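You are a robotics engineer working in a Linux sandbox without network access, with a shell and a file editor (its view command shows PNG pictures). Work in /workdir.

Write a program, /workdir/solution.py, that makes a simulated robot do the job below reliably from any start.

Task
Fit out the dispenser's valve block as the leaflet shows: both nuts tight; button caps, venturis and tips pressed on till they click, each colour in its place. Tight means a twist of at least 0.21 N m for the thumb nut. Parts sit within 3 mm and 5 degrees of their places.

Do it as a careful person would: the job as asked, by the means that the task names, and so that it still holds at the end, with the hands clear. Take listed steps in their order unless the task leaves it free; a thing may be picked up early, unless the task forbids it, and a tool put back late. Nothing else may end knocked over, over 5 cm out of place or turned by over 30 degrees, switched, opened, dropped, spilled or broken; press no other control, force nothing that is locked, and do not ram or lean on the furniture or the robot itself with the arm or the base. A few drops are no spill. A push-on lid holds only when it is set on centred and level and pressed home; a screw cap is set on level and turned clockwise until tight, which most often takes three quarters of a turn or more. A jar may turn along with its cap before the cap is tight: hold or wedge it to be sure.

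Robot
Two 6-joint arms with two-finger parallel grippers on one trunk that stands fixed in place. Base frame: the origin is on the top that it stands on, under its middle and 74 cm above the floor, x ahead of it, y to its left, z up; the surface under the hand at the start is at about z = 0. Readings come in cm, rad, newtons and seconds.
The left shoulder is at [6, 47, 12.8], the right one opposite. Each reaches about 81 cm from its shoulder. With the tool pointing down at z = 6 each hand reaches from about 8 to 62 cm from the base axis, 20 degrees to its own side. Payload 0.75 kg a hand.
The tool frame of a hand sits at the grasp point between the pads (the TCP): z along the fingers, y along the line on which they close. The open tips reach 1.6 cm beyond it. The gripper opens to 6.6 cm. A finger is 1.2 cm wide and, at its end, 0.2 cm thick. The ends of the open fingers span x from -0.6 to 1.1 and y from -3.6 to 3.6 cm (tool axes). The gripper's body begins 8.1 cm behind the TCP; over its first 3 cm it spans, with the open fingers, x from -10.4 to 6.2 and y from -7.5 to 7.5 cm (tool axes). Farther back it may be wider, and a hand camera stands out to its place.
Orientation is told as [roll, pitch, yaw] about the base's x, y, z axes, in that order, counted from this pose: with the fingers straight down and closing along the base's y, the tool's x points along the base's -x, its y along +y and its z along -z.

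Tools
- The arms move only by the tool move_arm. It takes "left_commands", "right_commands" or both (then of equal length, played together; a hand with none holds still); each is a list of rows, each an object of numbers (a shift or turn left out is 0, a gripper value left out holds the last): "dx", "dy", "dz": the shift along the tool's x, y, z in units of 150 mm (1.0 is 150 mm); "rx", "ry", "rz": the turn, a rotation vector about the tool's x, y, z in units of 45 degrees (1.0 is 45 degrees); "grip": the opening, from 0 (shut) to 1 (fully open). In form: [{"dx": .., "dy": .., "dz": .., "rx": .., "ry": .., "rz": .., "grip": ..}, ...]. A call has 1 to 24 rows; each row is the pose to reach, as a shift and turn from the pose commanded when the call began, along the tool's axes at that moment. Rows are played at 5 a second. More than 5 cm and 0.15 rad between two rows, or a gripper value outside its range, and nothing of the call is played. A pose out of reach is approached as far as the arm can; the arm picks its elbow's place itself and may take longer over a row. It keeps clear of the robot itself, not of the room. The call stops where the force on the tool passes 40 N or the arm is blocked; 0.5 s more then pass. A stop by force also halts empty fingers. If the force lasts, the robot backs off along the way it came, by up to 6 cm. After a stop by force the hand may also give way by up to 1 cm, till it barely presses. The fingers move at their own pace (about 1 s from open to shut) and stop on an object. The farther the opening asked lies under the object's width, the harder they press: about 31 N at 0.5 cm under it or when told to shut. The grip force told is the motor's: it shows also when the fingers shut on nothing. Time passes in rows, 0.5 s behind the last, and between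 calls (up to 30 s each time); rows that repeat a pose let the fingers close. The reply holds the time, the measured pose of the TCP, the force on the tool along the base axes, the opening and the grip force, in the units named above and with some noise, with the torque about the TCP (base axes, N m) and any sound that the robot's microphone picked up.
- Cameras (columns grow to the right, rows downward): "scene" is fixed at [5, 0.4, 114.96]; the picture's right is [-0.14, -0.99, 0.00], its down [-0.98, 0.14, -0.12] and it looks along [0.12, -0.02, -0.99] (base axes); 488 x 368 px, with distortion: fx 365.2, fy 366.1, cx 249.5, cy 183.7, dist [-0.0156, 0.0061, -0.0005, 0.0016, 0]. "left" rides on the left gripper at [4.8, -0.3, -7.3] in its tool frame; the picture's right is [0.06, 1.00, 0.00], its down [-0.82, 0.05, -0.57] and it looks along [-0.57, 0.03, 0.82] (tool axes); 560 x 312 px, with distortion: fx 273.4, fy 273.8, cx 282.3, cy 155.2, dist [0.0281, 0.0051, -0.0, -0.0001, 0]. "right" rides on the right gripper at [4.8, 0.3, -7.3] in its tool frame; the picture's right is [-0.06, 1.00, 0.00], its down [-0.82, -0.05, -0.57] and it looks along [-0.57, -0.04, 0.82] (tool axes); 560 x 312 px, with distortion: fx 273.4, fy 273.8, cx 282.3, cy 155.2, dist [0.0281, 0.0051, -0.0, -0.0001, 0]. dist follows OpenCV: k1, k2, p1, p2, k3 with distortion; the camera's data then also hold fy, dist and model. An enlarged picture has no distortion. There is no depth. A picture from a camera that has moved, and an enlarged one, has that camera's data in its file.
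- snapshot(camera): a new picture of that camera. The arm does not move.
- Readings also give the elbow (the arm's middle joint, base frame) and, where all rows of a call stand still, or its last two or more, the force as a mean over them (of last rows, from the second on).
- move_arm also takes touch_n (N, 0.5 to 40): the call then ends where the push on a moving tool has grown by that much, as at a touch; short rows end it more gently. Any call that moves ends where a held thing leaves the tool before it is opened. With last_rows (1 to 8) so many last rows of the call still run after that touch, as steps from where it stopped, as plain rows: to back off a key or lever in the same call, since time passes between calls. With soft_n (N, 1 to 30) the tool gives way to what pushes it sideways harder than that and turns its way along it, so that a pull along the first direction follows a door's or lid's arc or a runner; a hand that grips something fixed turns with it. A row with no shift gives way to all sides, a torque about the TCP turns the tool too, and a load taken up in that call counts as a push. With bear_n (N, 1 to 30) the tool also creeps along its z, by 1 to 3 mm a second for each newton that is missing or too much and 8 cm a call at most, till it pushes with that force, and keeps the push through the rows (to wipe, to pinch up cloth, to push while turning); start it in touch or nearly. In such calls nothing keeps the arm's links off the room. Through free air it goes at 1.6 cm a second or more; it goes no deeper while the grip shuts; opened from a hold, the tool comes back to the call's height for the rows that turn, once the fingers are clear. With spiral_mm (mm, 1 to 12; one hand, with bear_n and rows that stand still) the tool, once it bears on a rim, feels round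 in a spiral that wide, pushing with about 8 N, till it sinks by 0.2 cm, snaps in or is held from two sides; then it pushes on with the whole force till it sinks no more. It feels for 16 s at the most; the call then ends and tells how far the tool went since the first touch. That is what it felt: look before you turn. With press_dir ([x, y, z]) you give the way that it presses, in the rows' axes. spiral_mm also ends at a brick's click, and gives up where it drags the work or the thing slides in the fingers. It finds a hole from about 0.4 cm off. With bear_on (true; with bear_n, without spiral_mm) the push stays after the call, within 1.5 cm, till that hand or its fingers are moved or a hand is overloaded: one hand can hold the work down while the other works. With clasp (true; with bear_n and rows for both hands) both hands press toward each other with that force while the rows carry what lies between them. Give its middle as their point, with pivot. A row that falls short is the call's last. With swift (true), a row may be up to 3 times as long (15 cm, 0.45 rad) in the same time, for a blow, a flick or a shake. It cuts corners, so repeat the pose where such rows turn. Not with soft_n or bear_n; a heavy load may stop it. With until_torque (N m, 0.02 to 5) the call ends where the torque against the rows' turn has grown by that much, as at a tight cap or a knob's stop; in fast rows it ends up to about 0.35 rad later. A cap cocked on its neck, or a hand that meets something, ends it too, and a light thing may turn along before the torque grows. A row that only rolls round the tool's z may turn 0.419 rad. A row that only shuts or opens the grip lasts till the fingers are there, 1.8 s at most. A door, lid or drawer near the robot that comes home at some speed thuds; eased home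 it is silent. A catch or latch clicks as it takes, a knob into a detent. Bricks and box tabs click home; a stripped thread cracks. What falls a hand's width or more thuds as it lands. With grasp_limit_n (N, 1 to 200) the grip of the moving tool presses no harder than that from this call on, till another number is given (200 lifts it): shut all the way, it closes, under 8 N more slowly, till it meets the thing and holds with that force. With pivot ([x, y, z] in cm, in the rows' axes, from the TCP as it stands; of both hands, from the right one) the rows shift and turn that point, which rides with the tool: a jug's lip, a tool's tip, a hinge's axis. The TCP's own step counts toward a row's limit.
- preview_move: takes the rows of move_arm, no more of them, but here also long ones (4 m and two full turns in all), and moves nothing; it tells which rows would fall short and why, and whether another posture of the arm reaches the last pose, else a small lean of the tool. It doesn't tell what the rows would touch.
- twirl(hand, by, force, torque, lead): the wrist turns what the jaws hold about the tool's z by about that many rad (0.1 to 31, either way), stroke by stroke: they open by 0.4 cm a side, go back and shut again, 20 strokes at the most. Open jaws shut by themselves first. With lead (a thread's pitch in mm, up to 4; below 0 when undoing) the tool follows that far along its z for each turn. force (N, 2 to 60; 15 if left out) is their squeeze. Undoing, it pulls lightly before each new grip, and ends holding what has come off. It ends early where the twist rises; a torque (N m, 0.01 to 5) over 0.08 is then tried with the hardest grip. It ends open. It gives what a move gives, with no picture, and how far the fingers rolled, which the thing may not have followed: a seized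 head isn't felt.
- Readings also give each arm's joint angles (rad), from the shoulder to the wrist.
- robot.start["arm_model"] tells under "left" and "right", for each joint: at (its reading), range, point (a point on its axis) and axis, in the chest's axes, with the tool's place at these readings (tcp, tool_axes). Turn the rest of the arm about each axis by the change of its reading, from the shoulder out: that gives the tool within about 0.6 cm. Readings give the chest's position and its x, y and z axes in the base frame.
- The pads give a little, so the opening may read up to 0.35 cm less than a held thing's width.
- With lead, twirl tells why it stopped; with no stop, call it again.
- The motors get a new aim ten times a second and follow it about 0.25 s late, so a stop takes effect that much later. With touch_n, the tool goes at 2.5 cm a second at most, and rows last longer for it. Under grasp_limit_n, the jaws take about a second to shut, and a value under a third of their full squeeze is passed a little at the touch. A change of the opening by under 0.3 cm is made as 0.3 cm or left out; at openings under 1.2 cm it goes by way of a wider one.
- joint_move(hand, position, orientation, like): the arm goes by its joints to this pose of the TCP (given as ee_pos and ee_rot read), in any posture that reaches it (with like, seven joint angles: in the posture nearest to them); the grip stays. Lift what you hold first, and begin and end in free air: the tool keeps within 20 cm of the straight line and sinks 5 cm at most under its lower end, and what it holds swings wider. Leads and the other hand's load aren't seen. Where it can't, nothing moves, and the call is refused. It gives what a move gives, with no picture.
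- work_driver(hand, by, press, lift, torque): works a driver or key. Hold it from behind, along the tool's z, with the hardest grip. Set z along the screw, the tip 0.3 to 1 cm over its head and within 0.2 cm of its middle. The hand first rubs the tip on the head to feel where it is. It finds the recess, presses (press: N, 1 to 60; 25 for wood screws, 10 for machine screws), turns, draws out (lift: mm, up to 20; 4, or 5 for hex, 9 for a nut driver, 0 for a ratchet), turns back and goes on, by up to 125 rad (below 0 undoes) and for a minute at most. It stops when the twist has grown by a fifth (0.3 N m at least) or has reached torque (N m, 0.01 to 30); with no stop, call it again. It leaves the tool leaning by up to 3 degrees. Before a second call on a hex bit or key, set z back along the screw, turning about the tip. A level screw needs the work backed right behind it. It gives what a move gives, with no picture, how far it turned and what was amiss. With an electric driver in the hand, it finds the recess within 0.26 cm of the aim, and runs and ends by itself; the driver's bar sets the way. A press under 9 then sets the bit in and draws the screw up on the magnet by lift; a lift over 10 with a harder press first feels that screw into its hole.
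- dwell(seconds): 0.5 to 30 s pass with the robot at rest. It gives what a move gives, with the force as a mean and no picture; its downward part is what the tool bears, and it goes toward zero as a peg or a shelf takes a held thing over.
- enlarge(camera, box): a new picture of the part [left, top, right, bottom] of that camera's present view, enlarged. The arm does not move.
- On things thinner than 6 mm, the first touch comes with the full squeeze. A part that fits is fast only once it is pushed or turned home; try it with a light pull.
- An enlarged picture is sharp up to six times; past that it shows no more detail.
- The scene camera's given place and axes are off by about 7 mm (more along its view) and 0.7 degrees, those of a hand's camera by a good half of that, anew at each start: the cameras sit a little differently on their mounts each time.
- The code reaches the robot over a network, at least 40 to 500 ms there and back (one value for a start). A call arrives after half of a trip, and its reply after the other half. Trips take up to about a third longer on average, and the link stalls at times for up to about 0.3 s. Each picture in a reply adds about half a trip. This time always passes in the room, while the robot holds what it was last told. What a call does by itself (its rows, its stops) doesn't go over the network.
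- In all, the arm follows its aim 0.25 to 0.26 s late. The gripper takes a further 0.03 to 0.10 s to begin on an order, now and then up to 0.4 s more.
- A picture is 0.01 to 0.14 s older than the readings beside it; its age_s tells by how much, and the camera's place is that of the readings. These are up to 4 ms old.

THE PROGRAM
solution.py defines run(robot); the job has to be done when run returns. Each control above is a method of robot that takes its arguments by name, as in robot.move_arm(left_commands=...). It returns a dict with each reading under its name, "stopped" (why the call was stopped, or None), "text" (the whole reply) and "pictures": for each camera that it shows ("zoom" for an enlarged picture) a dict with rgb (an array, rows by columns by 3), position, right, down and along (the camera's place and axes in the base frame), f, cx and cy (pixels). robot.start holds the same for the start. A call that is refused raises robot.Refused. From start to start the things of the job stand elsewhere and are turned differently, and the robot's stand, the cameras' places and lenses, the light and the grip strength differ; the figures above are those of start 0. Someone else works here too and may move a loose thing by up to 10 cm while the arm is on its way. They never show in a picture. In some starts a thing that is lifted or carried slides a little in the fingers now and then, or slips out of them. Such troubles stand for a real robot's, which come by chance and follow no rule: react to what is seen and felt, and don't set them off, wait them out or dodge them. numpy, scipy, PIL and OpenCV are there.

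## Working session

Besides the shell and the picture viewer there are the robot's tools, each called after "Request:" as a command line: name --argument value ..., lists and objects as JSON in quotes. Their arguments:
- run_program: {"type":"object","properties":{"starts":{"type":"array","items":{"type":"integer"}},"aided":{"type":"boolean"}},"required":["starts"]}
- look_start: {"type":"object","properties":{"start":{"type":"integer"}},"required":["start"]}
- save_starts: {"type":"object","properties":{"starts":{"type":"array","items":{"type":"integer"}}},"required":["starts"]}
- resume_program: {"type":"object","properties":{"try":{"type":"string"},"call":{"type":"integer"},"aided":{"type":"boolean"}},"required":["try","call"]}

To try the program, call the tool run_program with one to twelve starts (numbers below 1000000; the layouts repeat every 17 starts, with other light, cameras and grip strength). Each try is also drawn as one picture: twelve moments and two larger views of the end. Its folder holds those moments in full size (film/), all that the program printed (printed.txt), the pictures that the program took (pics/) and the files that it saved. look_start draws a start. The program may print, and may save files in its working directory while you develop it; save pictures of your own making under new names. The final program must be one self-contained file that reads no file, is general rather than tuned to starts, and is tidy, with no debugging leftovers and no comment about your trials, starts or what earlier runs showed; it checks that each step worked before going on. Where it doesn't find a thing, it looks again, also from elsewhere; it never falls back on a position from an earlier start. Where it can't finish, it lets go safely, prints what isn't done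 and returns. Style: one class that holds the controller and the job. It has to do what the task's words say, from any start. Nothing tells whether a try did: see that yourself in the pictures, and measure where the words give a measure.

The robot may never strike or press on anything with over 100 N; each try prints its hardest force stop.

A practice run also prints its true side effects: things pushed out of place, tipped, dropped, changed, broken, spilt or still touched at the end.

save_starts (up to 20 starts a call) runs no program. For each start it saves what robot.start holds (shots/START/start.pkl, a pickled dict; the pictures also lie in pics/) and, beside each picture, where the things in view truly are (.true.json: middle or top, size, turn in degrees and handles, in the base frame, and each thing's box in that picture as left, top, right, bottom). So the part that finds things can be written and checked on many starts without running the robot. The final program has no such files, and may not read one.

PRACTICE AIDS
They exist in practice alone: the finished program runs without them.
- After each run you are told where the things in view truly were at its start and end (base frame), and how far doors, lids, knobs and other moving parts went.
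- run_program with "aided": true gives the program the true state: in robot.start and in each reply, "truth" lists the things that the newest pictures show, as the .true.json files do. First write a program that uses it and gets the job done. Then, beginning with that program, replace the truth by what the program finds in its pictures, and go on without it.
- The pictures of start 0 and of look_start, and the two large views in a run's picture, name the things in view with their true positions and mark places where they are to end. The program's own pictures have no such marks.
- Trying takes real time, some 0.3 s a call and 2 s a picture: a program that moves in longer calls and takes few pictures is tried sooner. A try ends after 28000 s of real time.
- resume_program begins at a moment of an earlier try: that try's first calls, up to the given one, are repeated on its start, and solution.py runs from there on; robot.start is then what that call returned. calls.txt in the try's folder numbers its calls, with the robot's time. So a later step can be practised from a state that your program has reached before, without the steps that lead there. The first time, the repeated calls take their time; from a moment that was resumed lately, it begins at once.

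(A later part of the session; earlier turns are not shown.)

```bash
cd /workdir && cat dev/parts/60_hands.py dev/parts/70_job.py dev/parts/90_tail.py
```

```text
    # ---------------------------------------------------------------- handling

    def holding(self, hand):
        """Whether the fingers still press, and stand as far apart as the held part is wide."""
        return (self.held[hand] is not None and self.reply[hand + '_gripper_force'] > 3
                and abs(self.width(hand) - self.held[hand].span + 0.12) < 0.4)

    def take(self, part, hand, take):
        """Pick a part up, unless it has gone from where it was seen."""
        tool, back, tips = take.tool, pose(HOVER * take.way), [(0, 0, 1)]
        planned = turned(part.kind, part.frame, take.turn)
        self.make_way(hand)
        if not self.travel(hand, back @ tool, True, take.opening):
            return
        part.examined = False
        self.tried[hand].append(tool)
        seen = self.settle(self.close_ups(hand, part, part.frame), part, part.frame)
        if seen.count > 20 and (seen.score < 0.45 or norm(middle(part.kind, seen.rested) - centre_of(part)) > 0.7):
            return
        if seen.score > 0.65:
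            tool, part.frame = seen.frame @ inverse(part.frame) @ tool, seen.rested
        tight = self.room(tool, take.opening, self.obstacles(part), most=1.0) < 0.4 and take.way[2] < 1
        self.nudge(hand, back @ tool, tips, 0.1 if tight else 0.5)
        if self.glide(hand, tool) and (self.tool(hand) - tool)[2, 3] < 0.5:
            self.nudge(hand, tool, tips, 0.1)
            if self.miss(hand, tool, tips) < 0.25:
                self.grip(hand, 0)
                part.state, part.span, self.held[hand] = 'held', take.span, part
                part.in_hand = inverse(self.tool(hand)) @ tool @ inverse(take.tool) @ planned
        if self.holding(hand):
            self.tried[hand].pop()
        else:
            part.state, self.held[hand] = 'loose', None
            self.grip(hand, take.opening)
        self.glide(hand, back @ tool, 0.6, False)

    def shove(self, part):
        """Shove a part that the fingers can't get round toward a place where they can; False if there is no way."""
        solids = self.obstacles(part)
        shoves = self.ways_to_shove(part, solids)
        useful = (shove for shove in shoves if self.within_reach(new_part(part.kind, None, shove.goal), solids))
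        shove = next(itertools.chain(useful, shoves), None)
        if shove:
            hand, path = shove.hand, shove.path
            self.make_way(hand)
            if self.travel(hand, path[0], True, SHUT):
                self.nudge(hand, path[0], [(0, 0, FINGERTIP)], 0.15)
                self.follow(hand, self.timed(hand, backward(hand, path), 0.15))
                self.tried[hand].append(path[1])
                part.frame, part.examined = shove.goal, False
        return shove is not None

    def let_go(self, hand, opening, state):
        """Take the push off the held part, open the fingers and lift them clear."""
        part, self.held[hand] = self.held[hand], None
        self.follow(hand, [self.joints(hand)], False)
        part.state, part.frame = state, self.tool(hand) @ part.in_hand
        self.grip(hand, opening)
        self.glide(hand, lifted(self.tool(hand), 4.0 if part.kind == 'venturi' else 3.0), 0.5)

    @staticmethod
    def aligned(part, tool, goal):
        """The tool pose next to this one that puts the held part on its goal."""
        if part.kind == 'plate':
            return goal @ inverse(part.in_hand)
        now = tool @ part.in_hand
        turn = Rotation.align_vectors([goal[:3, 2]], [now[:3, 2]])[0].as_rotvec()
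        return pose(goal[:3, 3], turn) @ pose(-now[:3, 3]) @ tool

    def still_fits(self, part, move):
        """Whether the part lies in the fingers near enough to how the move was planned."""
        change = twist(inverse(move.put) @ self.aligned(part, move.put, move.goal))
        return norm(change[:3]) < 0.6 and norm(change[3:]) < (0.05 if part.kind == 'nut' else 0.1)

    def put_down(self, part, move):
        """Set the held part on the table, and look whether it stays so."""
        hand = move.hand
        if not self.travel(hand, lifted(move.put, 1.0), True):
            return
        if self.look_in_hand(hand) and not self.still_fits(part, move):
            return
        tool = self.aligned(part, move.put, move.goal)
        if self.glide(hand, lifted(tool, -0.1), 0.1) and self.holding(hand):
            self.let_go(hand, part.span + SLACKS[0], 'loose')
            rested = tool @ part.in_hand if part.kind == 'nut' else move.goal
            part.frame = pose((centre_of(part) - middle(part.kind, rested)) * (1, 1, 0)) @ rested
            seen = self.settle(self.close_ups(hand, part, part.frame), part, part.frame)
            part.frame = seen.rested if seen.score > 0.7 else part.frame
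            part.examined, part.setbacks = seen.score > 0.7 and not part.setbacks, 0
            part.trail.append(move.goal)

    def line_up(self, part, move, shift):
        """Bring the held part just over its seat; gives the tool pose that would seat it."""
        hand, above, tool = move.hand, ENTRY[part.kind] + 0.3, None
        for _ in range(3):
            shots = self.holding(hand) and self.look_in_hand(hand)
            if not shots or not self.still_fits(part, move):
                return None
            goal = pose(shift) @ self.block_here(shots[0]) @ inverse(self.block) @ move.goal
            tool = self.aligned(part, move.put, goal)
            points = apply(part.in_hand, [(0, y, 0) for _, y in STUDS] if part.kind == 'plate' else [(0, 0, 0)])
            if self.miss(hand, lifted(tool, above), points) < 0.085:
                break
            self.glide(hand, lifted(tool, above))
            self.nudge(hand, lifted(tool, above), points, 0.07)
        return tool

    def height(self, hand, tool):
        """How far the held part is above where this tool pose would have it."""
        return ((self.tool(hand) - tool) @ self.held[hand].in_hand)[2, 3]

    def beyond(self, hand, tool, force):
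        """How far past a tool pose the soft joints have to aim to press the held part down with a force."""
        point = (tool @ self.held[hand].in_hand)[:3, 3]
        return 1.4 * GIVE * torques(hand, backward(hand, tool), point, (0, 0, -force))

    def push(self, hand, tool, force):
        return self.play(hand, [self.at_rest(hand, backward(hand, tool)) + self.beyond(hand, tool, force)] * 3)

    def stir(self, hand, tool):
        """Move the held part round in a small spiral under a light push, so that it slips off a rim."""
        angles = np.arange(20) * np.pi / 4
        spiral = np.linspace(0.15, 0.4, 20)[:, None] * np.c_[np.cos(angles), np.sin(angles), 0 * angles]
        path = backward(hand, pose(np.vstack([spiral, (0, 0, 0)])) @ tool)
        return self.follow(hand, path + self.beyond(hand, tool, 3))

    def enter(self, part, hand, tool):
        """Lower the held part into its seat and press it home; False if it doesn't go."""
        rest = THREAD if part.kind == 'nut' else 0.0
        tool, entry = lifted(tool, rest), ENTRY[part.kind] - rest
        for stirs_left in (2, 1, 0):
            moved = self.glide(hand, lifted(tool, max(entry - 0.9, -0.15)), 0.15)
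            if self.clicked or moved and self.height(hand, tool) < entry - 0.33:
                break
            if not (moved and stirs_left and self.stir(hand, lifted(tool, entry - 0.35))):
                return self.clicked
        if not self.clicked and entry > 1.2 and not self.glide(hand, tool, 0.15):
            return self.clicked
        if part.kind not in SNAPPING:
            return any(self.push(hand, tool, force) and self.height(hand, tool) < 0.35 for force in (4, 7))
        for force in (6, 10, 14, 18, 22, 26):
            if self.clicked or not self.push(hand, tool, force):
                break
        return self.clicked

    def insert(self, part, move):
        """Fit the held part in its place; if it won't go in, it is lifted off again."""
        hand, above, self.clicked = move.hand, ENTRY[part.kind] + 0.6, False
        if not self.travel(hand, lifted(move.put, above), True):
            return
        shift = 0.1 * circle(1, 0, 3)[part.setbacks % 3] * (part.setbacks > 1)
        tool = self.line_up(part, move, shift)
        if (tool is not None and self.enter(part, hand, tool) and (self.holding(hand) or self.clicked)
                and (part.kind != 'nut' or self.screw_down(hand, tool @ part.in_hand))):
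            self.let_go(hand, part.span + SLACKS[part.kind != 'plate'], 'seated')
            self.confirm(part, move)
        else:
            part.setbacks += 1
            if tool is not None:
                self.glide(hand, lifted(self.tool(hand), above - self.height(hand, tool)), 0.3)

    def on_seat(self, hand, part, seat):
        """The pose in which a part shows on or over its seat."""
        shots = self.close_ups(hand, part, seat)
        seat = self.block_here(shots[0]) @ inverse(self.block) @ seat
        spread = (0.1, 0.1, 0.5, 0.03, 0.03, 0.3 if part.kind == 'nut' else 0.01)
        form, others = FORMS[part.kind], self.occluders(part)
        guesses = [self.slide(shots, form, lifted(seat, rise) @ spin(2, turn), seat, (0.21, 0.21), others)
                   for rise in (0, 0.6, 1.2) for turn in ((0, 0.26, -0.26) if part.kind == 'nut' else (0,))]
        fits = [self.fit(shots, form, guess, spread, others=others) for guess in guesses]
        found = max(fits, key=lambda found: found.score)
        found.rise = apply(inverse(seat) @ found.frame, skin(part.kind) * (1, 1, 0))[:, 2].max()
        return found

    def confirm(self, part, move):
        """Look whether a part that was let go sits in its place.  A click or a tight thread tells more
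        than a dim picture."""
        found = self.on_seat(move.hand, part, move.goal)
        shows = found.rise < 0.45 if found.score > (0.7 if part.kind == 'nut' else 0.5) else part.kind == 'nut'
        if self.clicked if part.kind in SNAPPING else shows:
            part.frame = move.goal
            self.done.add((part.kind, move.place))
        else:
            part.state, part.frame, part.examined = 'loose', found.frame, False

    def regrip(self, hand, seat, rise, off_axis):
        """Open the fingers, roll them back lobe by lobe as far as the wrist goes, and take the nut anew."""
        part, sense = self.held[hand], -SIDE[hand]
        self.grip(hand, part.span + SLACKS[0])
        self.roll(hand, -LOBE * int((sense * self.joints(hand)[5] + 2.8) / LOBE), 15)
        part.in_hand = pose((off_axis, 0, sum(HOLDS['nut']) + 0.15), (0, np.pi, 0))
        tool = self.aligned(part, self.tool(hand), pose(seat[:3, 3] + (0, 0, rise)))
        self.nudge(hand, tool, [(0, 0, 1)], 0.08)
        self.grip(hand, 0)

    def screw_down(self, hand, seat):
        """Run the nut down its stud, stroke by stroke, and when it is snug tighten it with the middle of
        the pads, as hard as they hold.  False if it turns on and on."""
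        rise, snug, torques_left = THREAD, False, [TIGHT, 0.85 * TIGHT, 0.75 * TIGHT]
        while rise > -0.4 and torques_left:
            self.regrip(hand, seat, max(rise, 0), PAD_X * snug)
            held, sink = self.holding(hand), PITCH * 0.75
            if held and snug and self.roll(hand, LOBE, 24, pivot=[PAD_X, 0, 0], until_torque=torques_left.pop(0)):
                return True
            snug = held and not snug and self.roll(hand, 6 * LOBE, 24, sink * (rise > 0), until_torque=SNUG)
            rise -= sink
        return not torques_left

    # ---------------------------------------------------------------- the job

    def carry(self, part, move):
        """Bring the part that was just taken to its goal, planning anew when it slides or won't go in."""
        hand = move.hand
        for _ in range(8):
            if not self.holding(hand) or move is None:
                break
            (self.put_down if move.place is None else self.insert)(part, move)
            if self.holding(hand):
                move = self.plan(part, move.place is not None and part.setbacks < 4)
        if self.holding(hand):
            self.set_aside(hand)
        elif self.held[hand]:
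            wanted = self.known(part.kind, part.colour)
            part.state, self.held[hand] = 'gone', None
            self.look_for(part, self.tool(hand)[:3, 3], wanted)

    def set_aside(self, hand):
        """Lower whatever the hand holds onto a free place, just as it lies in the fingers."""
        part, tool = self.held[hand], self.tool(hand)
        for place in self.free_places(self.obstacles(), tool[:3, 3]):
            points = apply(tool, np.vstack([self.carried(hand), hand_points(self.width(hand))[0]]))
            down = pose(np.r_[(place - tool[:3, 3])[:2], -points[:, 2].min()]) @ tool
            if np.isfinite(self.strain(hand, down)) and self.travel(hand, lifted(down, 2)):
                self.glide(hand, down, 0.15)
                break
        self.let_go(hand, part.span + SLACKS[0], 'loose')

    def move_on(self, part, seating=True):
        """Look at a part closely or, if that is done, move it once; False if there is no way to."""
        if not part.examined:
            self.examine(part)
            return True
        move = self.plan(part, seating)
        if move:
            self.take(part, move.hand, move.take)
            self.carry(part, move)
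        return move is not None

    def shift_away(self, part):
        """Move a part that is in the way, or will be hard to get at, to a free place."""
        place = centre_of(part)
        for _ in range(6):
            if part.state != 'loose' or norm(centre_of(part) - place) > 3 or not self.move_on(part, False):
                break
        return part.state != 'loose' or norm(centre_of(part) - place) > 3

    def make_room(self, part):
        """Move away a loose neighbour that keeps the fingers from a part."""
        others = [other for other in self.those('loose') if other is not part and other.kind != 'plate'
                  and gaps(centre_of(other), bodies([part]), 9.0) < 8 and self.open_places(other.kind, other.colour)]
        return any(self.shift_away(other) for other in sorted(
            others, key=lambda other: norm(centre_of(other) - centre_of(part))))

    def clear_ahead(self, kind):
        """Move away the parts of later steps that the parts of this step would shut in."""
        fitted = bodies(new_part(kind, None, self.seat(kind, place)) for place in self.open_places(kind))
        for part in self.those('loose'):
            if (part.kind != kind and part.state == 'loose' and self.open_places(part.kind, part.colour)
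                    and gaps(centre_of(part), fitted, 15.0) < 14):
                fixed = self.scenery() + [crate(frame, BOARD_BODY) for frame in self.boards]
                if self.within_reach(part, fixed) and not self.within_reach(part, fixed + fitted):
                    self.shift_away(part)

    def fit_out(self, kind):
        """Do one step of the leaflet; False if it couldn't be finished."""
        searches, stuck = [(32, 0.1), None, (24, 0.4), None, (19, 0.15)], []
        self.clear_ahead(kind)
        for _ in range(16 * len(COLOURS[kind]) + 12):
            if not self.open_places(kind):
                return True
            parts = [part for part in self.those('loose', kind) if self.open_places(kind, part.colour)
                     and not any(part is other for other in stuck)]
            if parts:
                part = max(parts, key=lambda part: part.merit + part.examined)
                stuck += [] if self.move_on(part) else [part]
            elif any(self.make_room(part) or self.shove(part) for part in stuck if part.state == 'loose'):
                stuck = []
            elif searches:
                search, stuck = searches.pop(0), []
                self.survey(*search) if search else self.search_block(kind)
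            else:
                break
        return not self.open_places(kind)

    def work(self):
        """Find the block, learn the arms, find the parts, and fit them in the leaflet's order."""
        if self.locate_block() and self.learn('right') and self.learn('left'):
            self.survey()
            all(self.fit_out(kind) for kind in COLOURS)
        for hand in SIDE:
            self.make_way(OTHER[hand])
        left = [f'{len(self.open_places(kind))} x {kind}' for kind in COLOURS if self.open_places(kind)]
        print('Not fitted: ' + ', '.join(left) if left else 'The valve block is fitted out.')


def run(robot):
    Fitter(robot).work()
```

```bash
cd /workdir && cat dev/parts/20_motion.py
```

```text
class Fitter:
    """The controller and the job."""

    def __init__(self, robot):
        self.robot = robot
        self.reply = robot.start
        self.offset = {hand: np.zeros(6) for hand in SIDE}
        self.given = {hand: self.given_mount(hand) for hand in SIDE}
        self.mount = dict(self.given)
        self.lens = {hand: {'f': picture['f'], 'centre': (picture['cx'], picture['cy'])}
                     for hand, picture in robot.start['pictures'].items()}
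        self.held = {hand: None for hand in SIDE}
        self.tried = {hand: [] for hand in SIDE}
        self.aim, self.adrift = {}, set()
        for hand in SIDE:
            self.lose_aim(hand)
        self.sightings, self.greys = [], {hand: [] for hand in SIDE}
        self.block = self.rests = self.leaflet = None
        self.boards, self.parts, self.done, self.clicked = [], [], set(), False

    # ---------------------------------------------------------------- readings

    def call(self, name, **arguments):
        """Use a control, keep its readings and listen for a part that clicks home or pops off again.
        A refusal counts as a stop."""
        try:
            reply = getattr(self.robot, name)(**arguments)
        except self.robot.Refused as refusal:
            reply = {'stopped': f'refused: {refusal}', 'text': ''}
        self.reply = {**self.reply, **reply}
        snap, pop = (reply.get('text', '').rfind(sound) for sound in ('snap', 'pop'))
        self.clicked = self.clicked if snap == pop else snap > pop
        return self.reply

    def read_pose(self, hand):
        frame = pose(self.reply[hand + '_ee_pos'])
        turn = Rotation.from_euler('xyz', self.reply[hand + '_ee_rot'])
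        frame[:3, :3] = turn.as_matrix() @ FINGERS_DOWN
        return frame

    def given_mount(self, hand):
        picture = self.reply['pictures'][hand]
        axes = np.transpose([picture[axis] for axis in ('right', 'down', 'along')])
        camera = pose(picture['position'], Rotation.from_matrix(axes).as_rotvec())
        return inverse(self.read_pose(hand)) @ camera

    def joints(self, hand):
        """The true joint angles."""
        return backward(hand, self.read_pose(hand)) + self.offset[hand]

    def tool(self, hand):
        """The true pose of the tool."""
        return forward(hand, self.joints(hand))

    def width(self, hand):
        return self.reply[hand + '_width']

    # ---------------------------------------------------------------- room to move

    def those(self, state, kind=None):
        return [part for part in self.parts if part.state == state and kind in (None, part.kind)]

    def scenery(self):
        """What stands on the bench, other than the boards and the loose parts."""
        out = list(ROBOT)
        if self.block is not None:
            out += [crate(self.block, corners) for corners in (BLOCK_BODY, *BLOCK_LUGS)]
            for x, y, profile in BLOCK_POSTS:
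                out += drums(self.block @ pose((x, y, 0)), profile)
        if self.leaflet is not None:
            out += [crate(self.leaflet @ spin(1, LEAFLET_LEAN), EASEL)]
        if self.rests is not None:
            out += [crate(self.rests, corners) for corners in RESTS]
        return out + bodies(self.those('seated'))

    def obstacles(self, without=None):
        """Everything that a hand may not touch; until the bench is known, a wide berth."""
        out = self.scenery() + [crate(frame, BOARD_BODY) for frame in self.boards]
        out += bodies(part for part in self.those('loose') if part is not without)
        if self.leaflet is not None:
            out += [crate(self.leaflet @ spin(1, LEAFLET_LEAN), EASEL_BERTH)]
        if self.block is not None:
            wall = BENCH[0] if self.leaflet is not None else 26
            out += [crate(self.block, ((wall, -90, -5), (wall + 30, 90, 90)))]
        if not self.parts:
            out += [crate(pose(), ((-10, -70, 0), (70, 70, 6)))]
        return out

    @staticmethod
    def room(tools, width, solids, load=np.zeros((0, 3)), most=3.0):
        """For each tool pose, the least gap between the hand with its load and anything else."""
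        points, extra = hand_points(width)
        points, extra = apply(tools, np.vstack([points, load])), np.r_[extra, np.zeros(len(load))]
        return np.minimum((np.minimum(gaps(points, solids, most + 0.5), points[..., 2]) - extra).min(-1), most)

    @staticmethod
    def own_room(hand, tools, width):
        """About how far the hand is from where the arm would refuse it for its own base."""
        points = apply(tools, [(0, width / 2, -1.7), (0, -width / 2, -1.7), (0, 0, -11.2), (-5.6, 0, -17.4)])
        away = np.hypot(norm(points[..., :2] - SHOULDER[hand][:2]), np.maximum(points[..., 2] - 3.5, 0))
        return (away - (13.8, 13.8, 18.2, 19.5)).min(-1)

    def strain(self, hand, tools, width=OPEN, berth=2.3):
        """How awkward each tool pose is for the arm: infinite where it can't be taken with this berth
        to its base.  Poses that were tried in vain count as awkward."""
        joints, near = backward(hand, tools), self.own_room(hand, tools, width)
        spare = np.minimum(joints - JOINT_LOW, JOINT_HIGH - joints)
        cost = 4 * (np.maximum(0.25 - spare, 0) ** 2).sum(-1) + 0.4 * np.maximum(3 - near, 0) ** 2
        for tried in self.tried[hand]:
            cost += 2 * np.exp(-(norm((tools - tried)[..., :3, 3]) / 3) ** 2
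                               - ((tools - tried)[..., :3, :3] ** 2).sum((-1, -2)) / 0.3)
        return np.where((spare.min(-1) > 0) & (near > berth), cost, np.inf)

    # ---------------------------------------------------------------- moving

    def lose_aim(self, hand):
        """The arm's commanded pose is no longer known: guess it from where the arm hangs."""
        self.aim[hand] = forward(hand, self.at_rest(hand, self.joints(hand)))
        self.adrift.add(hand)

    def regain_aim(self, hand):
        """Lift the hand clear and give the arm its aim in full, for the rows that follow."""
        start, tool = self.joints(hand), self.tool(hand)
        clear = np.clip(self.raised(hand, start, tool[2, 3] + 1.5), JOINT_LOW, JOINT_HIGH)
        self.follow(hand, self.timed(hand, [start, clear], 0.6), False)
        aim = self.aim[hand]
        turn = Rotation.from_matrix(aim[:3, :3] @ FINGERS_DOWN).as_euler('xyz')
        if not self.call('joint_move', hand=hand, position=aim[:3, 3].tolist(), orientation=turn.tolist(),
                         like=np.insert(backward(hand, aim), 2, 0).tolist())['stopped']:
            self.adrift.discard(hand)

    def play(self, hand, commands, openings=()):
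        """Send joint commands as rows, with openings of the fingers by row; False if the arm was
        stopped or fell short."""
        aims, fingers, openings = [self.aim[hand]], {}, dict(openings)
        for index, aim in enumerate(forward(hand, commands)):
            if index in openings:
                fingers[len(aims)] = {'grip': min(openings[index] / OPEN, 1.0)}
            step = twist(inverse(aims[-1]) @ aim)
            aims += list(between(aims[-1], aim, int(max(norm(step[:3]) / 4.7, norm(step[3:]) / 0.14)) + 2)[1:])
        for first in range(1, len(aims), 24):
            batch = np.array(aims[first:first + 24])
            steps = twist(inverse(self.aim[hand]) @ batch) / ([15] * 3 + [np.pi / 4] * 3)
            rows = [dict(zip(('dx', 'dy', 'dz', 'rx', 'ry', 'rz'), step), **fingers.get(index, {}))
                    for index, step in enumerate(steps.tolist(), first)]
            self.call('move_arm', **{hand + '_commands': rows})
            self.aim[hand] = batch[-1]
            if self.reply['stopped'] or 'short by' in self.reply['text']:
                self.lose_aim(hand)
                return False
        return True

    def grip(self, hand, opening):
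        self.call('move_arm', **{hand + '_commands': [{'grip': min(opening / OPEN, 1.0)}]})

    def roll(self, hand, angle, count, sink=0.0, **options):
        """Turn the tool about its z in so many rows; True if the turn was ended by the torque asked for."""
        rows = [{'rz': share * angle * 4 / np.pi, 'dz': share * sink / 15}
                for share in np.linspace(0, 1, count + 1)[1:].tolist()]
        stopped = self.call('move_arm', **{hand + '_commands': rows}, **options)['stopped']
        pivot = pose(options.get('pivot', (0, 0, 0)))
        self.aim[hand] = self.aim[hand] @ pivot @ pose((0, 0, sink), (0, 0, angle)) @ inverse(pivot)
        if stopped or 'short by' in self.reply['text']:
            self.lose_aim(hand)
        return 'torque grew' in (stopped or '')

    def at_rest(self, hand, joints):
        """The commands under which the joints hang at these true angles."""
        return joints - self.offset[hand] - SAG * weight(hand, joints)

    def follow(self, hand, path, exact=True, openings=()):
        """Run through true joint angles, one set a row, leading the joints by their sag and
        friction; at the end the lead for the friction is taken back, so that they don't creep."""
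        path = np.array(path)
        load, rest = weight(hand, path), self.at_rest(hand, path)
        way = np.diff(path, axis=0, prepend=[self.joints(hand)])
        for k in range(1, len(way)):
            way[k] = np.where(np.abs(way[k]) < 5e-4, way[k] + way[k - 1], way[k])
        lead = rest + np.clip(way / 2.5e-3, -1, 1) * (FRICTION + LOAD_FRICTION * np.abs(load))
        return self.play(hand, np.vstack([lead] + [lead[-1]] * 2 * exact + [rest[-1]]), openings)

    @staticmethod
    def timed(hand, corners, pace=1.0):
        """Rows along straight lines between joint angles, easing in and out."""
        fine = np.vstack([np.linspace(a, b, 25)[:-1] for a, b in zip(corners, corners[1:])]
                         + [corners[-1]])
        tools = forward(hand, fine)
        steps = twist(inverse(tools[:-1]) @ tools[1:])
        need = np.maximum(norm(steps[:, :3]) / 3.4, norm(steps[:, 3:]) / 0.115) / pace
        done = np.r_[0, np.cumsum(need + 1e-9)]
        count = int(np.ceil(done[-1] + 1))
        speed = np.minimum(np.minimum(np.arange(count), np.arange(count)[::-1]) + 0.5, 1)
        marks = np.cumsum(speed) / speed.sum() * done[-1]
        return np.stack([np.interp(marks, done, column) for column in fine.T], 1)

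    def glide(self, hand, tool, pace=0.3, exact=True):
        """Go straight to a tool pose near by."""
        return self.follow(hand, self.timed(hand, backward(hand, between(self.tool(hand), tool, 5)), pace), exact)

    def miss(self, hand, tool, points):
        """How far these points of the tool are from where a tool pose has them; height counts less."""
        return norm((apply(self.tool(hand), points) - apply(tool, points)) * (1, 1, 0.25)).max()

    def nudge(self, hand, tool, points, within):
        """Correct the arm till these points of the tool are where a tool pose has them.  Rows count from
        a commanded pose that is never told, so the reckoned one is drawn toward how the arm hangs."""
        for _ in range(7):
            if self.miss(hand, tool, points) < within:
                break
            drift = twist(inverse(self.aim[hand]) @ forward(hand, self.at_rest(hand, self.joints(hand))))
            pull = pose(0.3 * drift[:3].clip(-0.3, 0.3), 0.15 * drift[3:].clip(-0.006, 0.006))
            self.aim[hand] = self.aim[hand] @ pull
            if not self.follow(hand, [backward(hand, tool)]):
                break

    def raised(self, hand, joints, height):
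        """The same tool pose, lifted till its lowest point is that high, as far as the arm can."""
        tool = forward(hand, joints)
        lowest = apply(tool, np.vstack([self.carried(hand), hand_points(OPEN)[0]]))[:, 2].min()
        tool = lifted(tool, max(height - lowest, 0))
        for _ in range(30):
            out = backward(hand, tool)
            if out[2] > min(joints[2], 0.6) - 1e-6:
                break
            inward = (SHOULDER[hand] - tool[:3, 3] + HAND * tool[:3, 2]) * (1, 1, 0)
            tool = pose(0.3 * inward / norm(inward)) @ tool
        return np.clip(out, np.minimum(JOINT_LOW, joints), np.maximum(JOINT_HIGH, joints))

    def carried(self, hand):
        """Points on what the hand holds, in the tool frame."""
        part = self.held[hand]
        return np.zeros((0, 3)) if part is None else apply(part.in_hand, skin(part.kind))

    def route(self, hand, goal, opening):
        """The lowest of a few ways up, across and down that keeps clear of everything, if need be
        with the arm drawn in on the way; None if all of them would touch something."""
        start, solids, load = self.joints(hand), self.obstacles(), self.carried(hand)
        widths, best = (self.width(hand), max(self.width(hand), opening), opening), (-np.inf, None)
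        drawn_in = backward(hand, PARK[hand])[1:5]
        for tucks, height in itertools.product(((), (0,), (1,), (0, 1)), (0, 5, 8, 11, 13, 16, 20, 25)):
            ends = [self.raised(hand, joints, height) for joints in (start, goal)]
            across = [ends[0], *(np.r_[ends[k][0], drawn_in, ends[k][5]] for k in tucks), ends[1]]
            legs = [forward(hand, path) for path in (np.linspace(start, ends[0], 8), np.vstack(np.linspace(
                across[:-1], across[1:], 50)), np.linspace(ends[1], goal, 8))]
            up, over, down = (np.minimum(self.room(leg, width, solids, load), self.own_room(hand, leg, width) + 0.5)
                              for leg, width in zip(legs, widths))
            close = not tucks and norm(ends[0] - ends[1]) < 0.15
            wanted = np.clip(min(up[0], down[-1]) - 0.1, 0.3, 2.0) if close else 2.0
            spare = min(over.min() - wanted, up.min() - min(up[0], 2.0) + 0.3, down.min() - min(down[-1], 2.0) + 0.3)
            if spare - 0.1 * len(tucks) > best[0] and over.min() > 0.3 and down.min() > min(down[-1] - 0.1, 0):
                best = spare - 0.1 * len(tucks), [start, *across, goal]
                if spare >= 0:
                    break
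        return best[1]

    def travel(self, hand, tool, exact=False, opening=None):
        """Go to a tool pose through free air, setting the fingers on the way; False if it isn't reached."""
        if hand in self.adrift:
            self.regain_aim(hand)
        corners = self.route(hand, backward(hand, tool), opening or self.width(hand))
        if corners:
            path, openings = self.timed(hand, corners), {}
            if opening and abs(opening - self.width(hand)) > 0.1:
                up, over = (norm(path - corners[k]).argmin() for k in (1, -2))
                wait = max(int(abs(opening - self.width(hand)) + 1) - (over - up), 0)
                path, openings = np.insert(path, [over] * wait, path[over], 0), {up: opening}
            if self.follow(hand, path, exact, openings) and norm((self.tool(hand) - tool)[:3, 3]) < 2:
                return True
            self.lose_aim(hand)
        self.tried[hand].append(tool)
        return False

    def vantage(self, hand, point, distance, slant=0.0, bearing=None, lengthwise=None, past=()):
        """A tool pose from which the camera sees the point between the fingertips, looking down at about
        that slant; if asked, along a bearing, with a direction upright in the picture, or past obstacles."""
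        tools = attitudes()[0]
        rays = (tools @ self.mount[hand])[:, :3, :3] @ (0, -0.1, 0.995)
        tools[:, :3, 3] = point - distance * rays - (tools @ self.mount[hand])[:, :3, 3]
        cost = (self.strain(hand, tools) + 6 * (np.arccos(-rays[:, 2].clip(-1, 1)) - slant) ** 2
                + 0.1 * norm(backward(hand, tools) - self.joints(hand)))
        if bearing is not None:
            cost += 3 * norm(rays[:, :2] - np.sin(slant) * np.array([np.cos(bearing), np.sin(bearing)]))
        if lengthwise is not None:
            cost += 8 * (tools[:, :3, 1] @ lengthwise) ** 2
        cost += 3 * (1.6 - gaps(point - np.multiply.outer((2.5, 4, 6, 9), rays), past, 1.6).min(0)) ** 2
        order, solids = np.argsort(cost)[:np.isfinite(cost).sum()], self.obstacles()
        for first in range(0, len(order), 100):
            batch = tools[order[first:first + 100]]
            clear = self.room(batch, OPEN, solids, self.carried(hand)) > 2.2
            if clear.any():
                return SimpleNamespace(tool=batch[clear][0], cost=cost[order[first + clear.argmax()]])
        return None
```

```bash
cd /workdir && cat dev/parts/10_geom.py
```

```text
def pose(place=(0, 0, 0), turn=(0, 0, 0)):
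    """Poses from places and rotation vectors (either may be a stack)."""
    place, turn = np.broadcast_arrays(np.asarray(place, float), np.asarray(turn, float))
    out = np.zeros(place.shape[:-1] + (4, 4))
    turns = Rotation.from_rotvec(np.array(turn).reshape(-1, 3)).as_matrix()
    out[..., :3, :3] = turns.reshape(place.shape + (3,))
    out[..., :3, 3] = place
    out[..., 3, 3] = 1
    return out


def spin(axis, angle):
    """Poses that turn about the x (0), y (1) or z (2) axis."""
    angle = np.asarray(angle, float)
    out = np.zeros(angle.shape + (4, 4)) + np.eye(4)
    i, j = (axis + 1) % 3, (axis + 2) % 3
    out[..., i, i] = out[..., j, j] = np.cos(angle)
    out[..., j, i] = np.sin(angle)
    out[..., i, j] = -np.sin(angle)
    return out


def inverse(frame):
    return np.linalg.inv(frame)


def twist(frame):
    """A pose as six numbers: its place and its rotation vector."""
    turn = Rotation.from_matrix(frame[..., :3, :3]).as_rotvec()
    return np.concatenate([frame[..., :3, 3], turn], -1)


def apply(frame, points):
    return np.asarray(points) @ np.swapaxes(frame[..., :3, :3], -1, -2) + frame[..., None, :3, 3]


def lifted(frame, height):
    return pose((0, 0, height)) @ frame


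def between(start, end, count):
    """Poses along the straight way from one pose to another."""
    steps = np.linspace(0, twist(inverse(start) @ end), count)
    return start @ pose(steps[:, :3], steps[:, 3:])


def norm(vectors):
    return np.linalg.norm(vectors, axis=-1)


def links(hand, joints):
    """The frames of the six joints and of the tool."""
    q, mirror = np.moveaxis(np.asarray(joints), -1, 0), -SIDE[hand]
    steps = (pose(SHOULDER[hand]) @ spin(2, mirror * q[0]), spin(1, q[1] + ELBOW_SET),
             pose((0, 0, UPPER_ARM)) @ spin(1, q[2] - ELBOW_SET),
             pose((0, 0, FOREARM)) @ spin(2, mirror * q[3]), spin(1, q[4]),
             spin(2, mirror * q[5]), pose((0, 0, HAND)))
    return list(itertools.accumulate(steps, np.matmul))


def forward(hand, joints):
    return links(hand, joints)[-1]


def backward(hand, tool):
    """Joint angles for tool poses, elbow up and wrist bent down; a far pose all but stretches the arm."""
    mirror = -SIDE[hand]
    wrist = tool[..., :3, 3] - HAND * tool[..., :3, 2] - SHOULDER[hand]
    waist = np.arctan2(wrist[..., 1], wrist[..., 0])
    cosine = (norm(wrist) ** 2 - UPPER_ARM ** 2 - FOREARM ** 2) / (2 * UPPER_ARM * FOREARM)
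    bend = np.arccos(np.clip(cosine, -1, 0.985))
    lean = (np.arctan2(norm(wrist[..., :2]), wrist[..., 2])
            - np.arctan2(FOREARM * np.sin(bend), UPPER_ARM + FOREARM * np.cos(bend)))
    rest = spin(1, -lean - bend) @ spin(2, -waist) @ tool
    return np.stack([mirror * waist, lean - ELBOW_SET, bend + ELBOW_SET,
                     mirror * np.arctan2(rest[..., 1, 2], rest[..., 0, 2]),
                     np.arccos(np.clip(rest[..., 2, 2], -1, 1)),
                     mirror * np.arctan2(rest[..., 2, 1], -rest[..., 2, 0])], -1)


def torques(hand, joints, point, force, reach=6):
    """Joint torques (N m) of a force (N) at a point that the first `reach` joints carry."""
    frames, out = links(hand, joints), np.zeros(np.shape(joints))
    for k in range(reach):
        axis = frames[k][..., :3, 1] if k in (1, 2, 4) else -SIDE[hand] * frames[k][..., :3, 2]
        out[..., k] = (axis * np.cross(point - frames[k][..., :3, 3], force)).sum(-1) / 100
    return out


def weight(hand, joints):
    """Joint torques of the arm's own weight."""
    frames = links(hand, joints)
    masses = ((1, (0, 0, 15), 7.8), (2, (0, 0, 15), 6.9), (5, (-1, 0, 9), 8.8))
    return sum(torques(hand, joints, (frames[k] @ pose(at))[..., :3, 3], (0, 0, -load), k + 1)
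               for k, at, load in masses)


def solid(frame, half, rounding=0.0):
    """An obstacle: a box about a frame, its upright edges rounded (fully: a cylinder)."""
    return SimpleNamespace(frame=frame, half=np.array(half, float), rounding=rounding,
                           extent=np.abs(frame[:3, :3]) @ half)


def crate(frame, corners):
    low, high = np.array(corners, float)
    return solid(frame @ pose((low + high) / 2), (high - low) / 2)


def drums(frame, profile):
    """Cylinders that enclose a turned profile."""
    walls = []
    for (r0, z0), (r1, z1) in zip(profile, profile[1:]):
        if walls and z1 > z0 and abs(walls[-1][0] - max(r0, r1)) < 0.17:
            walls[-1] = max(walls[-1][0], r0, r1), walls[-1][1], z1
        elif z1 > z0:
            walls.append((max(r0, r1), z0, z1))
    return [solid(frame @ pose((0, 0, (z0 + z1) / 2)), (r, r, (z1 - z0) / 2), r) for r, z0, z1 in walls]


def gaps(points, solids, most=3.0):
    """The distance from each point to the nearest of the solids, up to `most`."""
    flat = np.ascontiguousarray(np.reshape(points, (-1, 3)).T)
    out, low, high = np.full(flat.shape[1], most), flat.min(1, initial=np.inf), flat.max(1, initial=-np.inf)
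    for body in solids:
        centre, extent = body.frame[:3, 3], body.extent + most
        if (centre + extent < low).any() or (centre - extent > high).any():
            continue
        near = np.flatnonzero(flat[2] < centre[2] + extent[2])
        for k in (1, 0):
            near = near[np.abs(flat[k, near] - centre[k]) < extent[k]]
        x, y, top = np.abs(body.frame[:3, :3].T @ (flat[:, near] - centre[:, None])) - body.half[:, None]
        x, y = x + body.rounding, y + body.rounding
        side = np.hypot(np.maximum(x, 0), np.maximum(y, 0)) + np.minimum(np.maximum(x, y), 0) - body.rounding
        gap = np.hypot(np.maximum(side, 0), np.maximum(top, 0)) + np.minimum(np.maximum(side, top), 0)
        out[near] = np.minimum(out[near], gap)
    return out.reshape(np.shape(points)[:-1])


def finger(width, side, depths):
    """Points round a finger's cross sections at these tool z."""
    stations, points = (-4.8, -4.0, 1.63), []
    for z in depths:
        back, front, inner, outer = (np.interp(z, stations, row) for row in (
            (-2.6, -1.7, -0.14), (2.6, 2.0, 0.83), (0.4, 0.38, 0.0), (2.6, 2.35, 0.15)))
        across = np.linspace(back, front, 3 + int((front - back) / 1.6))
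        points += [(x, side * (width / 2 + y), z) for x in across for y in (inner, outer)]
        points += [(x, side * (width / 2 + (inner + outer) / 2), z) for x in (back, front) if outer > 1]
    return np.array(points)


def hand_points(width):
    """Points on the hand in the tool frame, and the extra room that each of them needs."""
    depths = np.linspace(1.63, -4.8, 10)
    body = [(x, y, -6.2) for x in (-2.2, 0, 2.2) for y in np.linspace(-7.5, 7.5, 11)]
    rim = ((3.8, -6.4), (5.3, -6.7), (6.2, -7.7), (6.2, -10), (-4, -8.1), (-5.2, -8.1), (-6.4, -8.1),
           (-7.7, -8.3), (-9, -9.6), (-10.4, -11), (-9, -14), (4, -14), (-4, -19), (4, -19), (0, -24))
    body += [(x, y, z) for x, z in rim for y in (-2.3, 0, 2.3)]
    points = np.vstack([finger(width, 1, depths), finger(width, -1, depths), body])
    return points, np.interp(points[:, 2], (-7, -2, 1.63), (0.5, 0.1, 0))


def shape(lathes=(), boxes=(), rings=(), lines=(), cores=()):
    """Something to be seen: turned profiles (x, y, [(radius, z), ...]), boxes (low, high), further
    circles (x, y, radius, z), further lines (start, end), and walls that hide but don't show."""
    rings, shoulders, walls, lines = list(rings), [], [], list(lines)
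    for x, y, profile in lathes:
        legs = np.diff([(0, profile[0][1]), *profile, (0, profile[-1][1])], axis=0)
        slopes = np.arctan2(legs[:, 1], legs[:, 0])
        for step, before, after in zip(profile, slopes, slopes[1:]):
            rings += [(x, y, *step)] * bool(abs(after - before) > 0.83)
            shoulders += [(x, y, *step, before, after)] * bool(0 < after - before <= 0.83)
        walls += [(x, y, *a, *b) for a, b in zip(profile, profile[1:]) if b[1] > a[1]]
    for low, high in boxes:
        corners = list(itertools.product(*zip(low, high)))
        lines += [(a, b) for a, b in itertools.combinations(corners, 2)
                  if np.count_nonzero(np.subtract(a, b)) == 1]
    return SimpleNamespace(rings=rings + shoulders, sides=walls, walls=np.reshape([*walls, *cores], (-1, 6)),
                           lines=np.array(lines, float), boxes=np.array(boxes, float))


def circle(radius, z, count=16):
    angle = np.arange(count) * 2 * np.pi / count
    return np.c_[radius * np.cos(angle), radius * np.sin(angle), np.full(count, z)]


def grid(x, y, step):
    """Level points a step apart, up to so far from the origin along x and y."""
    rows = [step * np.arange(-round(most / step), round(most / step) + 1) for most in (x, y, 0)]
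    return np.stack(np.meshgrid(*rows), -1).reshape(-1, 3)


def nut_shape():
    """The thumb nut: a knob with eight lobes on a round collar, and a brass bush through both."""
    _, (collar, step), _, (_, top) = PROFILES['nut']
    radii = 1.305 - 0.115 * np.cos(np.arange(48) * np.pi / 3)
    rims = [circle(radii, z, 48) for z in (step, top)]
    form = shape(rings=[(0, 0, collar, 0)] + [(0, 0, r, z) for r in (0.43, 0.59) for z in (0, top)] * 2,
                 lines=[line for rim in rims for line in zip(rim, np.roll(rim, 1, 0))],
                 cores=[(0, 0, collar, 0, collar, step), (0, 0, radii.min(), step, radii.min(), top)])
    form.sides = shape([(0, 0, PROFILES['nut'])]).sides
    return form


def outline(form, eye, step):
    """Points and directions of the edges and outlines of a shape, as seen from the eye."""
    lines = list(form.lines)
    for x, y, r0, z0, r1, z1 in form.sides:
        view = eye - (x, y, z0)
        cosine = (r0 + (r1 - r0) / (z1 - z0) * view[2]) / max(norm(view[:2]), 1e-6)
        for sign in (1, -1) if abs(cosine) < 0.97 else ():
            angle = np.arctan2(view[1], view[0]) + sign * np.arccos(cosine)
            lines.append(np.array([(x + r * np.cos(angle), y + r * np.sin(angle), z)
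                                   for r, z in ((r0, z0), (r1, z1))]))
    points, ways = [], []
    for a, b in lines:
        count = int(np.clip(norm(b - a) / step, 1, 50))
        points.append(a + (np.arange(count)[:, None] + 0.5) / count * (b - a))
        ways.append(np.tile((b - a) / norm(b - a), (count, 1)))
    for x, y, r, z, *slopes in form.rings:
        angle = np.linspace(0, 2 * np.pi, max(int(2 * np.pi * r / step), 8), endpoint=False)
        if slopes:  # a rounded shoulder shows only where one of its sides is turned away
            outward = (eye[0] - x) * np.cos(angle) + (eye[1] - y) * np.sin(angle) - r
            angle = angle[np.prod([outward * np.sin(a) - (eye[2] - z) * np.cos(a) for a in slopes], 0) < 0]
        points.append(np.stack([x + r * np.cos(angle), y + r * np.sin(angle), z + 0 * angle], 1))
        ways.append(np.stack([-np.sin(angle), np.cos(angle), 0 * angle], 1))
    return np.vstack(points), np.vstack(ways)


def hidden(form, points, eye, slack=0.03):
    """Which points the shape hides from the eye (all in the shape's frame)."""
    ray = eye - points
    ray[np.abs(ray) < 1e-9] = 1e-9
    x, y, r0, z0, r1, z1 = form.walls.T[:, :, None]
    ends = (z0 + slack / 3 - points[:, 2]) / ray[:, 2], (z1 - slack / 3 - points[:, 2]) / ray[:, 2]
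    near, far = np.maximum(np.minimum(*ends), 0), np.minimum(np.maximum(*ends), 1)
    slope = (r1 - r0) / (z1 - z0)
    radius, growth = r0 - slack + slope * (points[:, 2] - z0), slope * ray[:, 2]
    dx, dy = points[:, 0] - x, points[:, 1] - y
    a = ray[:, 0] ** 2 + ray[:, 1] ** 2 - growth ** 2
    b = dx * ray[:, 0] + dy * ray[:, 1] - radius * growth
    c = dx ** 2 + dy ** 2 - radius ** 2
    nearest = np.clip(-b / np.where(np.abs(a) < 1e-9, 1e-9, a), near, far)
    depth = np.minimum.reduce([(a * t + 2 * b) * t + c for t in (near, far, nearest)])
    out = ((near < far) & (depth < 0)).any(0)
    for low, high in form.boxes:
        ends = (low + slack - points) / ray, (high - slack - points) / ray
        out |= np.maximum(np.minimum(*ends).max(1), 0) < np.minimum(np.maximum(*ends).min(1), 1)
    return out


def project(shot, points):
    """Pixels of points of the base frame."""
    local = apply(inverse(shot.camera), points)
    return local[:, :2] / np.maximum(local[:, 2:], 0.5) * shot.f + shot.centre


def cell_of(pixels):
    """Columns and rows of the picture for these pixels."""
    return np.clip(np.round(pixels), 0, np.subtract(PICTURE, 1)).astype(int).T


def on_level(shot, pixels, height):
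    """Where the rays through these pixels meet a level plane."""
    flat = (np.asarray(pixels, float) - shot.centre) / shot.f
    rays = np.concatenate([flat, np.ones_like(flat[..., :1])], -1) @ shot.camera[:3, :3].T
    eye = shot.camera[:3, 3]
    return eye + rays * (height - eye[2]) / np.minimum(rays[..., 2:], -0.05)


def hulls(shot, form, frame):
    """The outlines in the picture of each wall of a turned shape."""
    angle = np.linspace(0, 2 * np.pi, 20, endpoint=False)
    x, y, r0, z0, r1, z1 = form.walls.T[:, :, None]
    rims = np.concatenate([np.stack([x + r * np.cos(angle), y + r * np.sin(angle), z + 0 * angle], -1)
                           for r, z in ((r0, z0), (r1, z1))], 1)
    return project(shot, apply(frame, rims.reshape(-1, 3))).reshape(len(rims), -1, 2)


def fill(mask, groups, value=1):
    """Paint the convex hull of each group of pixels."""
    for pixels in groups:
        if len(pixels) > 2:
            corners = cv2.convexHull(np.clip(pixels * 16, -1e6, 1e6).round().astype(np.int32))
            cv2.fillConvexPoly(mask, corners, value, shift=4)
    return mask


def grain(tone):
    """For each pixel, the doubled angle of the edge's normal, as a vector of up to unit length."""
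    gx, gy = (cv2.Sobel(np.log(tone + 20), cv2.CV_32F, *order) / 4 for order in ((1, 0), (0, 1)))
    xx, xy, yy = (cv2.transform(a * b, np.ones((1, 3))) for a, b in ((gx, gx), (gx, gy), (gy, gy)))
    return np.dstack([xx - yy, 2 * xy]) / (xx + yy + 0.08 ** 2)[..., None]


def disc(radius):
    return cv2.getStructuringElement(cv2.MORPH_ELLIPSE, (2 * max(int(radius), 1) + 1,) * 2)


def opened(mask, radius):
    """A mask without the specks and threads that are thinner than a disc."""
    return cv2.morphologyEx(np.uint8(mask), cv2.MORPH_OPEN, disc(radius))


def middle(kind, frame):
    return frame[..., :3, 3] + frame[..., :3, 2] * LENGTH[kind] / 2


def resting(kind, place, tilt, heading=0.0):
    """A part that stands (tilt 0), lies (a right angle) or stands on its head at a place on a surface."""
    height = RADIUS[kind] if abs(np.cos(tilt)) < 0.5 else LENGTH[kind] / 2
    return lifted(pose(place), height) @ spin(2, heading) @ spin(1, tilt) @ pose((0, 0, -LENGTH[kind] / 2))


def stances(kind):
    """The tilts and headings in which a part may rest."""
    return [(tilt, heading * np.pi / 12) for tilt, odds in zip((0, LYING[kind], np.pi), STANCES[kind])
            for heading in range(24 if tilt == LYING[kind] else odds > 0)]


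def flipped(kind, frame, eye):
    """A part the other way round, resting where its bulk looks the same from the eye."""
    if kind == 'plate':
        return frame @ spin(2, np.pi)
    about = pose(apply(frame, [(0, 0, HOLDS[kind][0])])[0])
    other = about @ spin(2 * lies(frame), np.pi) @ inverse(about) @ frame
    ray = middle(kind, other) - eye
    return pose(ray * (middle(kind, frame) - middle(kind, other))[2] / ray[2]) @ other


def turned(kind, frame, angle):
    """A part turned about the upright through its middle."""
    about = pose(middle(kind, frame))
    return about @ spin(2, angle) @ inverse(about) @ frame


def likelihood(kind, frame):
    """How likely a part is to rest in this stance."""
    return STANCES[kind][1 - round(frame[2, 2])] if kind in STANCES else 1


def surface(body):
    """Points all over an obstacle."""
    angle = np.arange(12) * np.pi / 6 + np.pi / 12
    way = np.c_[np.cos(angle), np.sin(angle)]
    rim = np.sign(way) * (body.half[:2] - body.rounding) + way * body.rounding
    rim = np.linspace(rim, np.roll(rim, 1, 0), 12).reshape(-1, 2)
    return apply(body.frame, np.vstack([np.c_[rim, np.full(len(rim), z)]
                                        for z in np.linspace(-1, 1, 9) * body.half[2]]))


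def attitudes():
    """Tool poses at the origin that point down or lean, every way round, and the lean of each."""
    lean, heading, roll = (np.radians(angles.ravel()) for angles in np.meshgrid(
        np.arange(0, 51, 10), np.arange(0, 360, 30), np.arange(0, 360, 15)))
    return spin(2, heading) @ spin(1, np.pi + lean) @ spin(2, roll), lean


PARK = {hand: pose((27, 46 * side, 22), (0, np.pi, 0)) for hand, side in SIDE.items()}
BLOCK_POSTS = ([(x, y, [(r, 0), (r, top)]) for x, r, _, top in SOCKETS.values() for y in COLUMNS]
               + [(0, y, STEM) for y in COLUMNS] + [(x, y, STUD) for x, y in STUDS])
BLOCK = shape(BLOCK_POSTS, [BLOCK_BODY],
              [(x, y, bore, top) for x, _, bore, top in SOCKETS.values() for y in COLUMNS])
PLATE = shape(boxes=[PLATE_BODY], rings=[(*hole, PLATE_BODY[1][2]) for hole in PLATE_HOLES])
BOARD = shape(boxes=[BOARD_BODY])
LEAFLET = shape(lines=[((0, -LEAFLET_WIDTH, 0), (0, LEAFLET_WIDTH, 0))]
                + [((0, y, 0), (8 * np.tan(LEAFLET_LEAN), y, 8)) for y in (-LEAFLET_WIDTH, LEAFLET_WIDTH)])
ROBOT = [solid(pose(), (5.5, 5.5, 60), 5.5)] + [
    solid(pose((*place[:2], 0)), (r, r, top), r) for place in SHOULDER.values() for r, top in ((10.8, 1.0), (7, 12))]
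FORMS = {kind: shape([(0, 0, PROFILES[kind])], rings=[(0, 0, *ring) for ring in rings])
         for kind, rings in CIRCLES.items()} | {'plate': PLATE, 'nut': nut_shape()}
FACES = FORMS | {'nut': shape([(0, 0, PROFILES['nut'])])}
RADIUS = {kind: max(r for r, _ in profile) for kind, profile in PROFILES.items()} | {'plate': PLATE_BODY[1][0]}
LENGTH = {kind: profile[-1][1] for kind, profile in PROFILES.items()} | {'plate': PLATE_BODY[1][2]}


def grips(kind):
    """Tool poses in a part's frame, and the part's width between the fingers for each."""
    height, depth = HOLDS[kind]
    angles = np.radians(np.arange(-180, 180, 7.5))
    pads = pose((-PAD_X * (0.6 if kind == 'nut' else 1), 0, -depth))
    heights = height + (0.3 if kind == 'strainer' else 0.15) * np.cos(angles)
    across = pose(np.outer(heights, (0, 0, 1))) @ spin(1, np.pi + angles) @ pads
    if kind == 'plate':
        holds = np.concatenate([spin(2, turn) @ across for turn in (np.pi / 2, -np.pi / 2)])
        return holds, np.full(len(holds), 2 * RADIUS[kind])
    along = pose((0, 0, LENGTH[kind] / 2)) @ spin(0, np.array([1, -1]) * np.pi / 2) @ pads
    return np.concatenate([across, along]), np.r_[np.full(len(across), 2 * RADIUS[kind]), [LENGTH[kind]] * 2]


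def new_part(kind, colour, frame=None, merit=0.0):
    """A part as far as it is known.  Its state is loose, held, seated or gone."""
    return SimpleNamespace(kind=kind, colour=colour, frame=frame, merit=merit, state='loose', examined=False,
                           doubts=0, setbacks=0, trail=[])


def centre_of(part):
    return middle(part.kind, part.frame)


def lies(frame):
    return abs(frame[2, 2]) < 0.7


def on_block(part):
    return centre_of(part)[2] > BLOCK_HEIGHT + 0.3


def bodies(parts):
    """These parts as obstacles."""
    return [body for part in parts for body in (
        [crate(part.frame, PLATE_BODY)] if part.kind == 'plate' else drums(part.frame, PROFILES[part.kind]))]


def overlap(part, other):
    """Whether a part is thought to be where another is, at whatever height."""
    return gaps(np.r_[centre_of(part)[:2], centre_of(other)[2]], bodies([other])) < 0.6 * RADIUS[part.kind]


def skin(kind):
    """Points on a part, in its own frame."""
    if kind == 'plate':
        (x0, y0, z0), (x1, y1, _) = PLATE_BODY
        return np.array([(x, y, z0) for x in np.linspace(x0, x1, 4) for y in np.linspace(y0, y1, 25)])
    return np.vstack([circle(r, z, 8) for r, z in PROFILES[kind]])
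```

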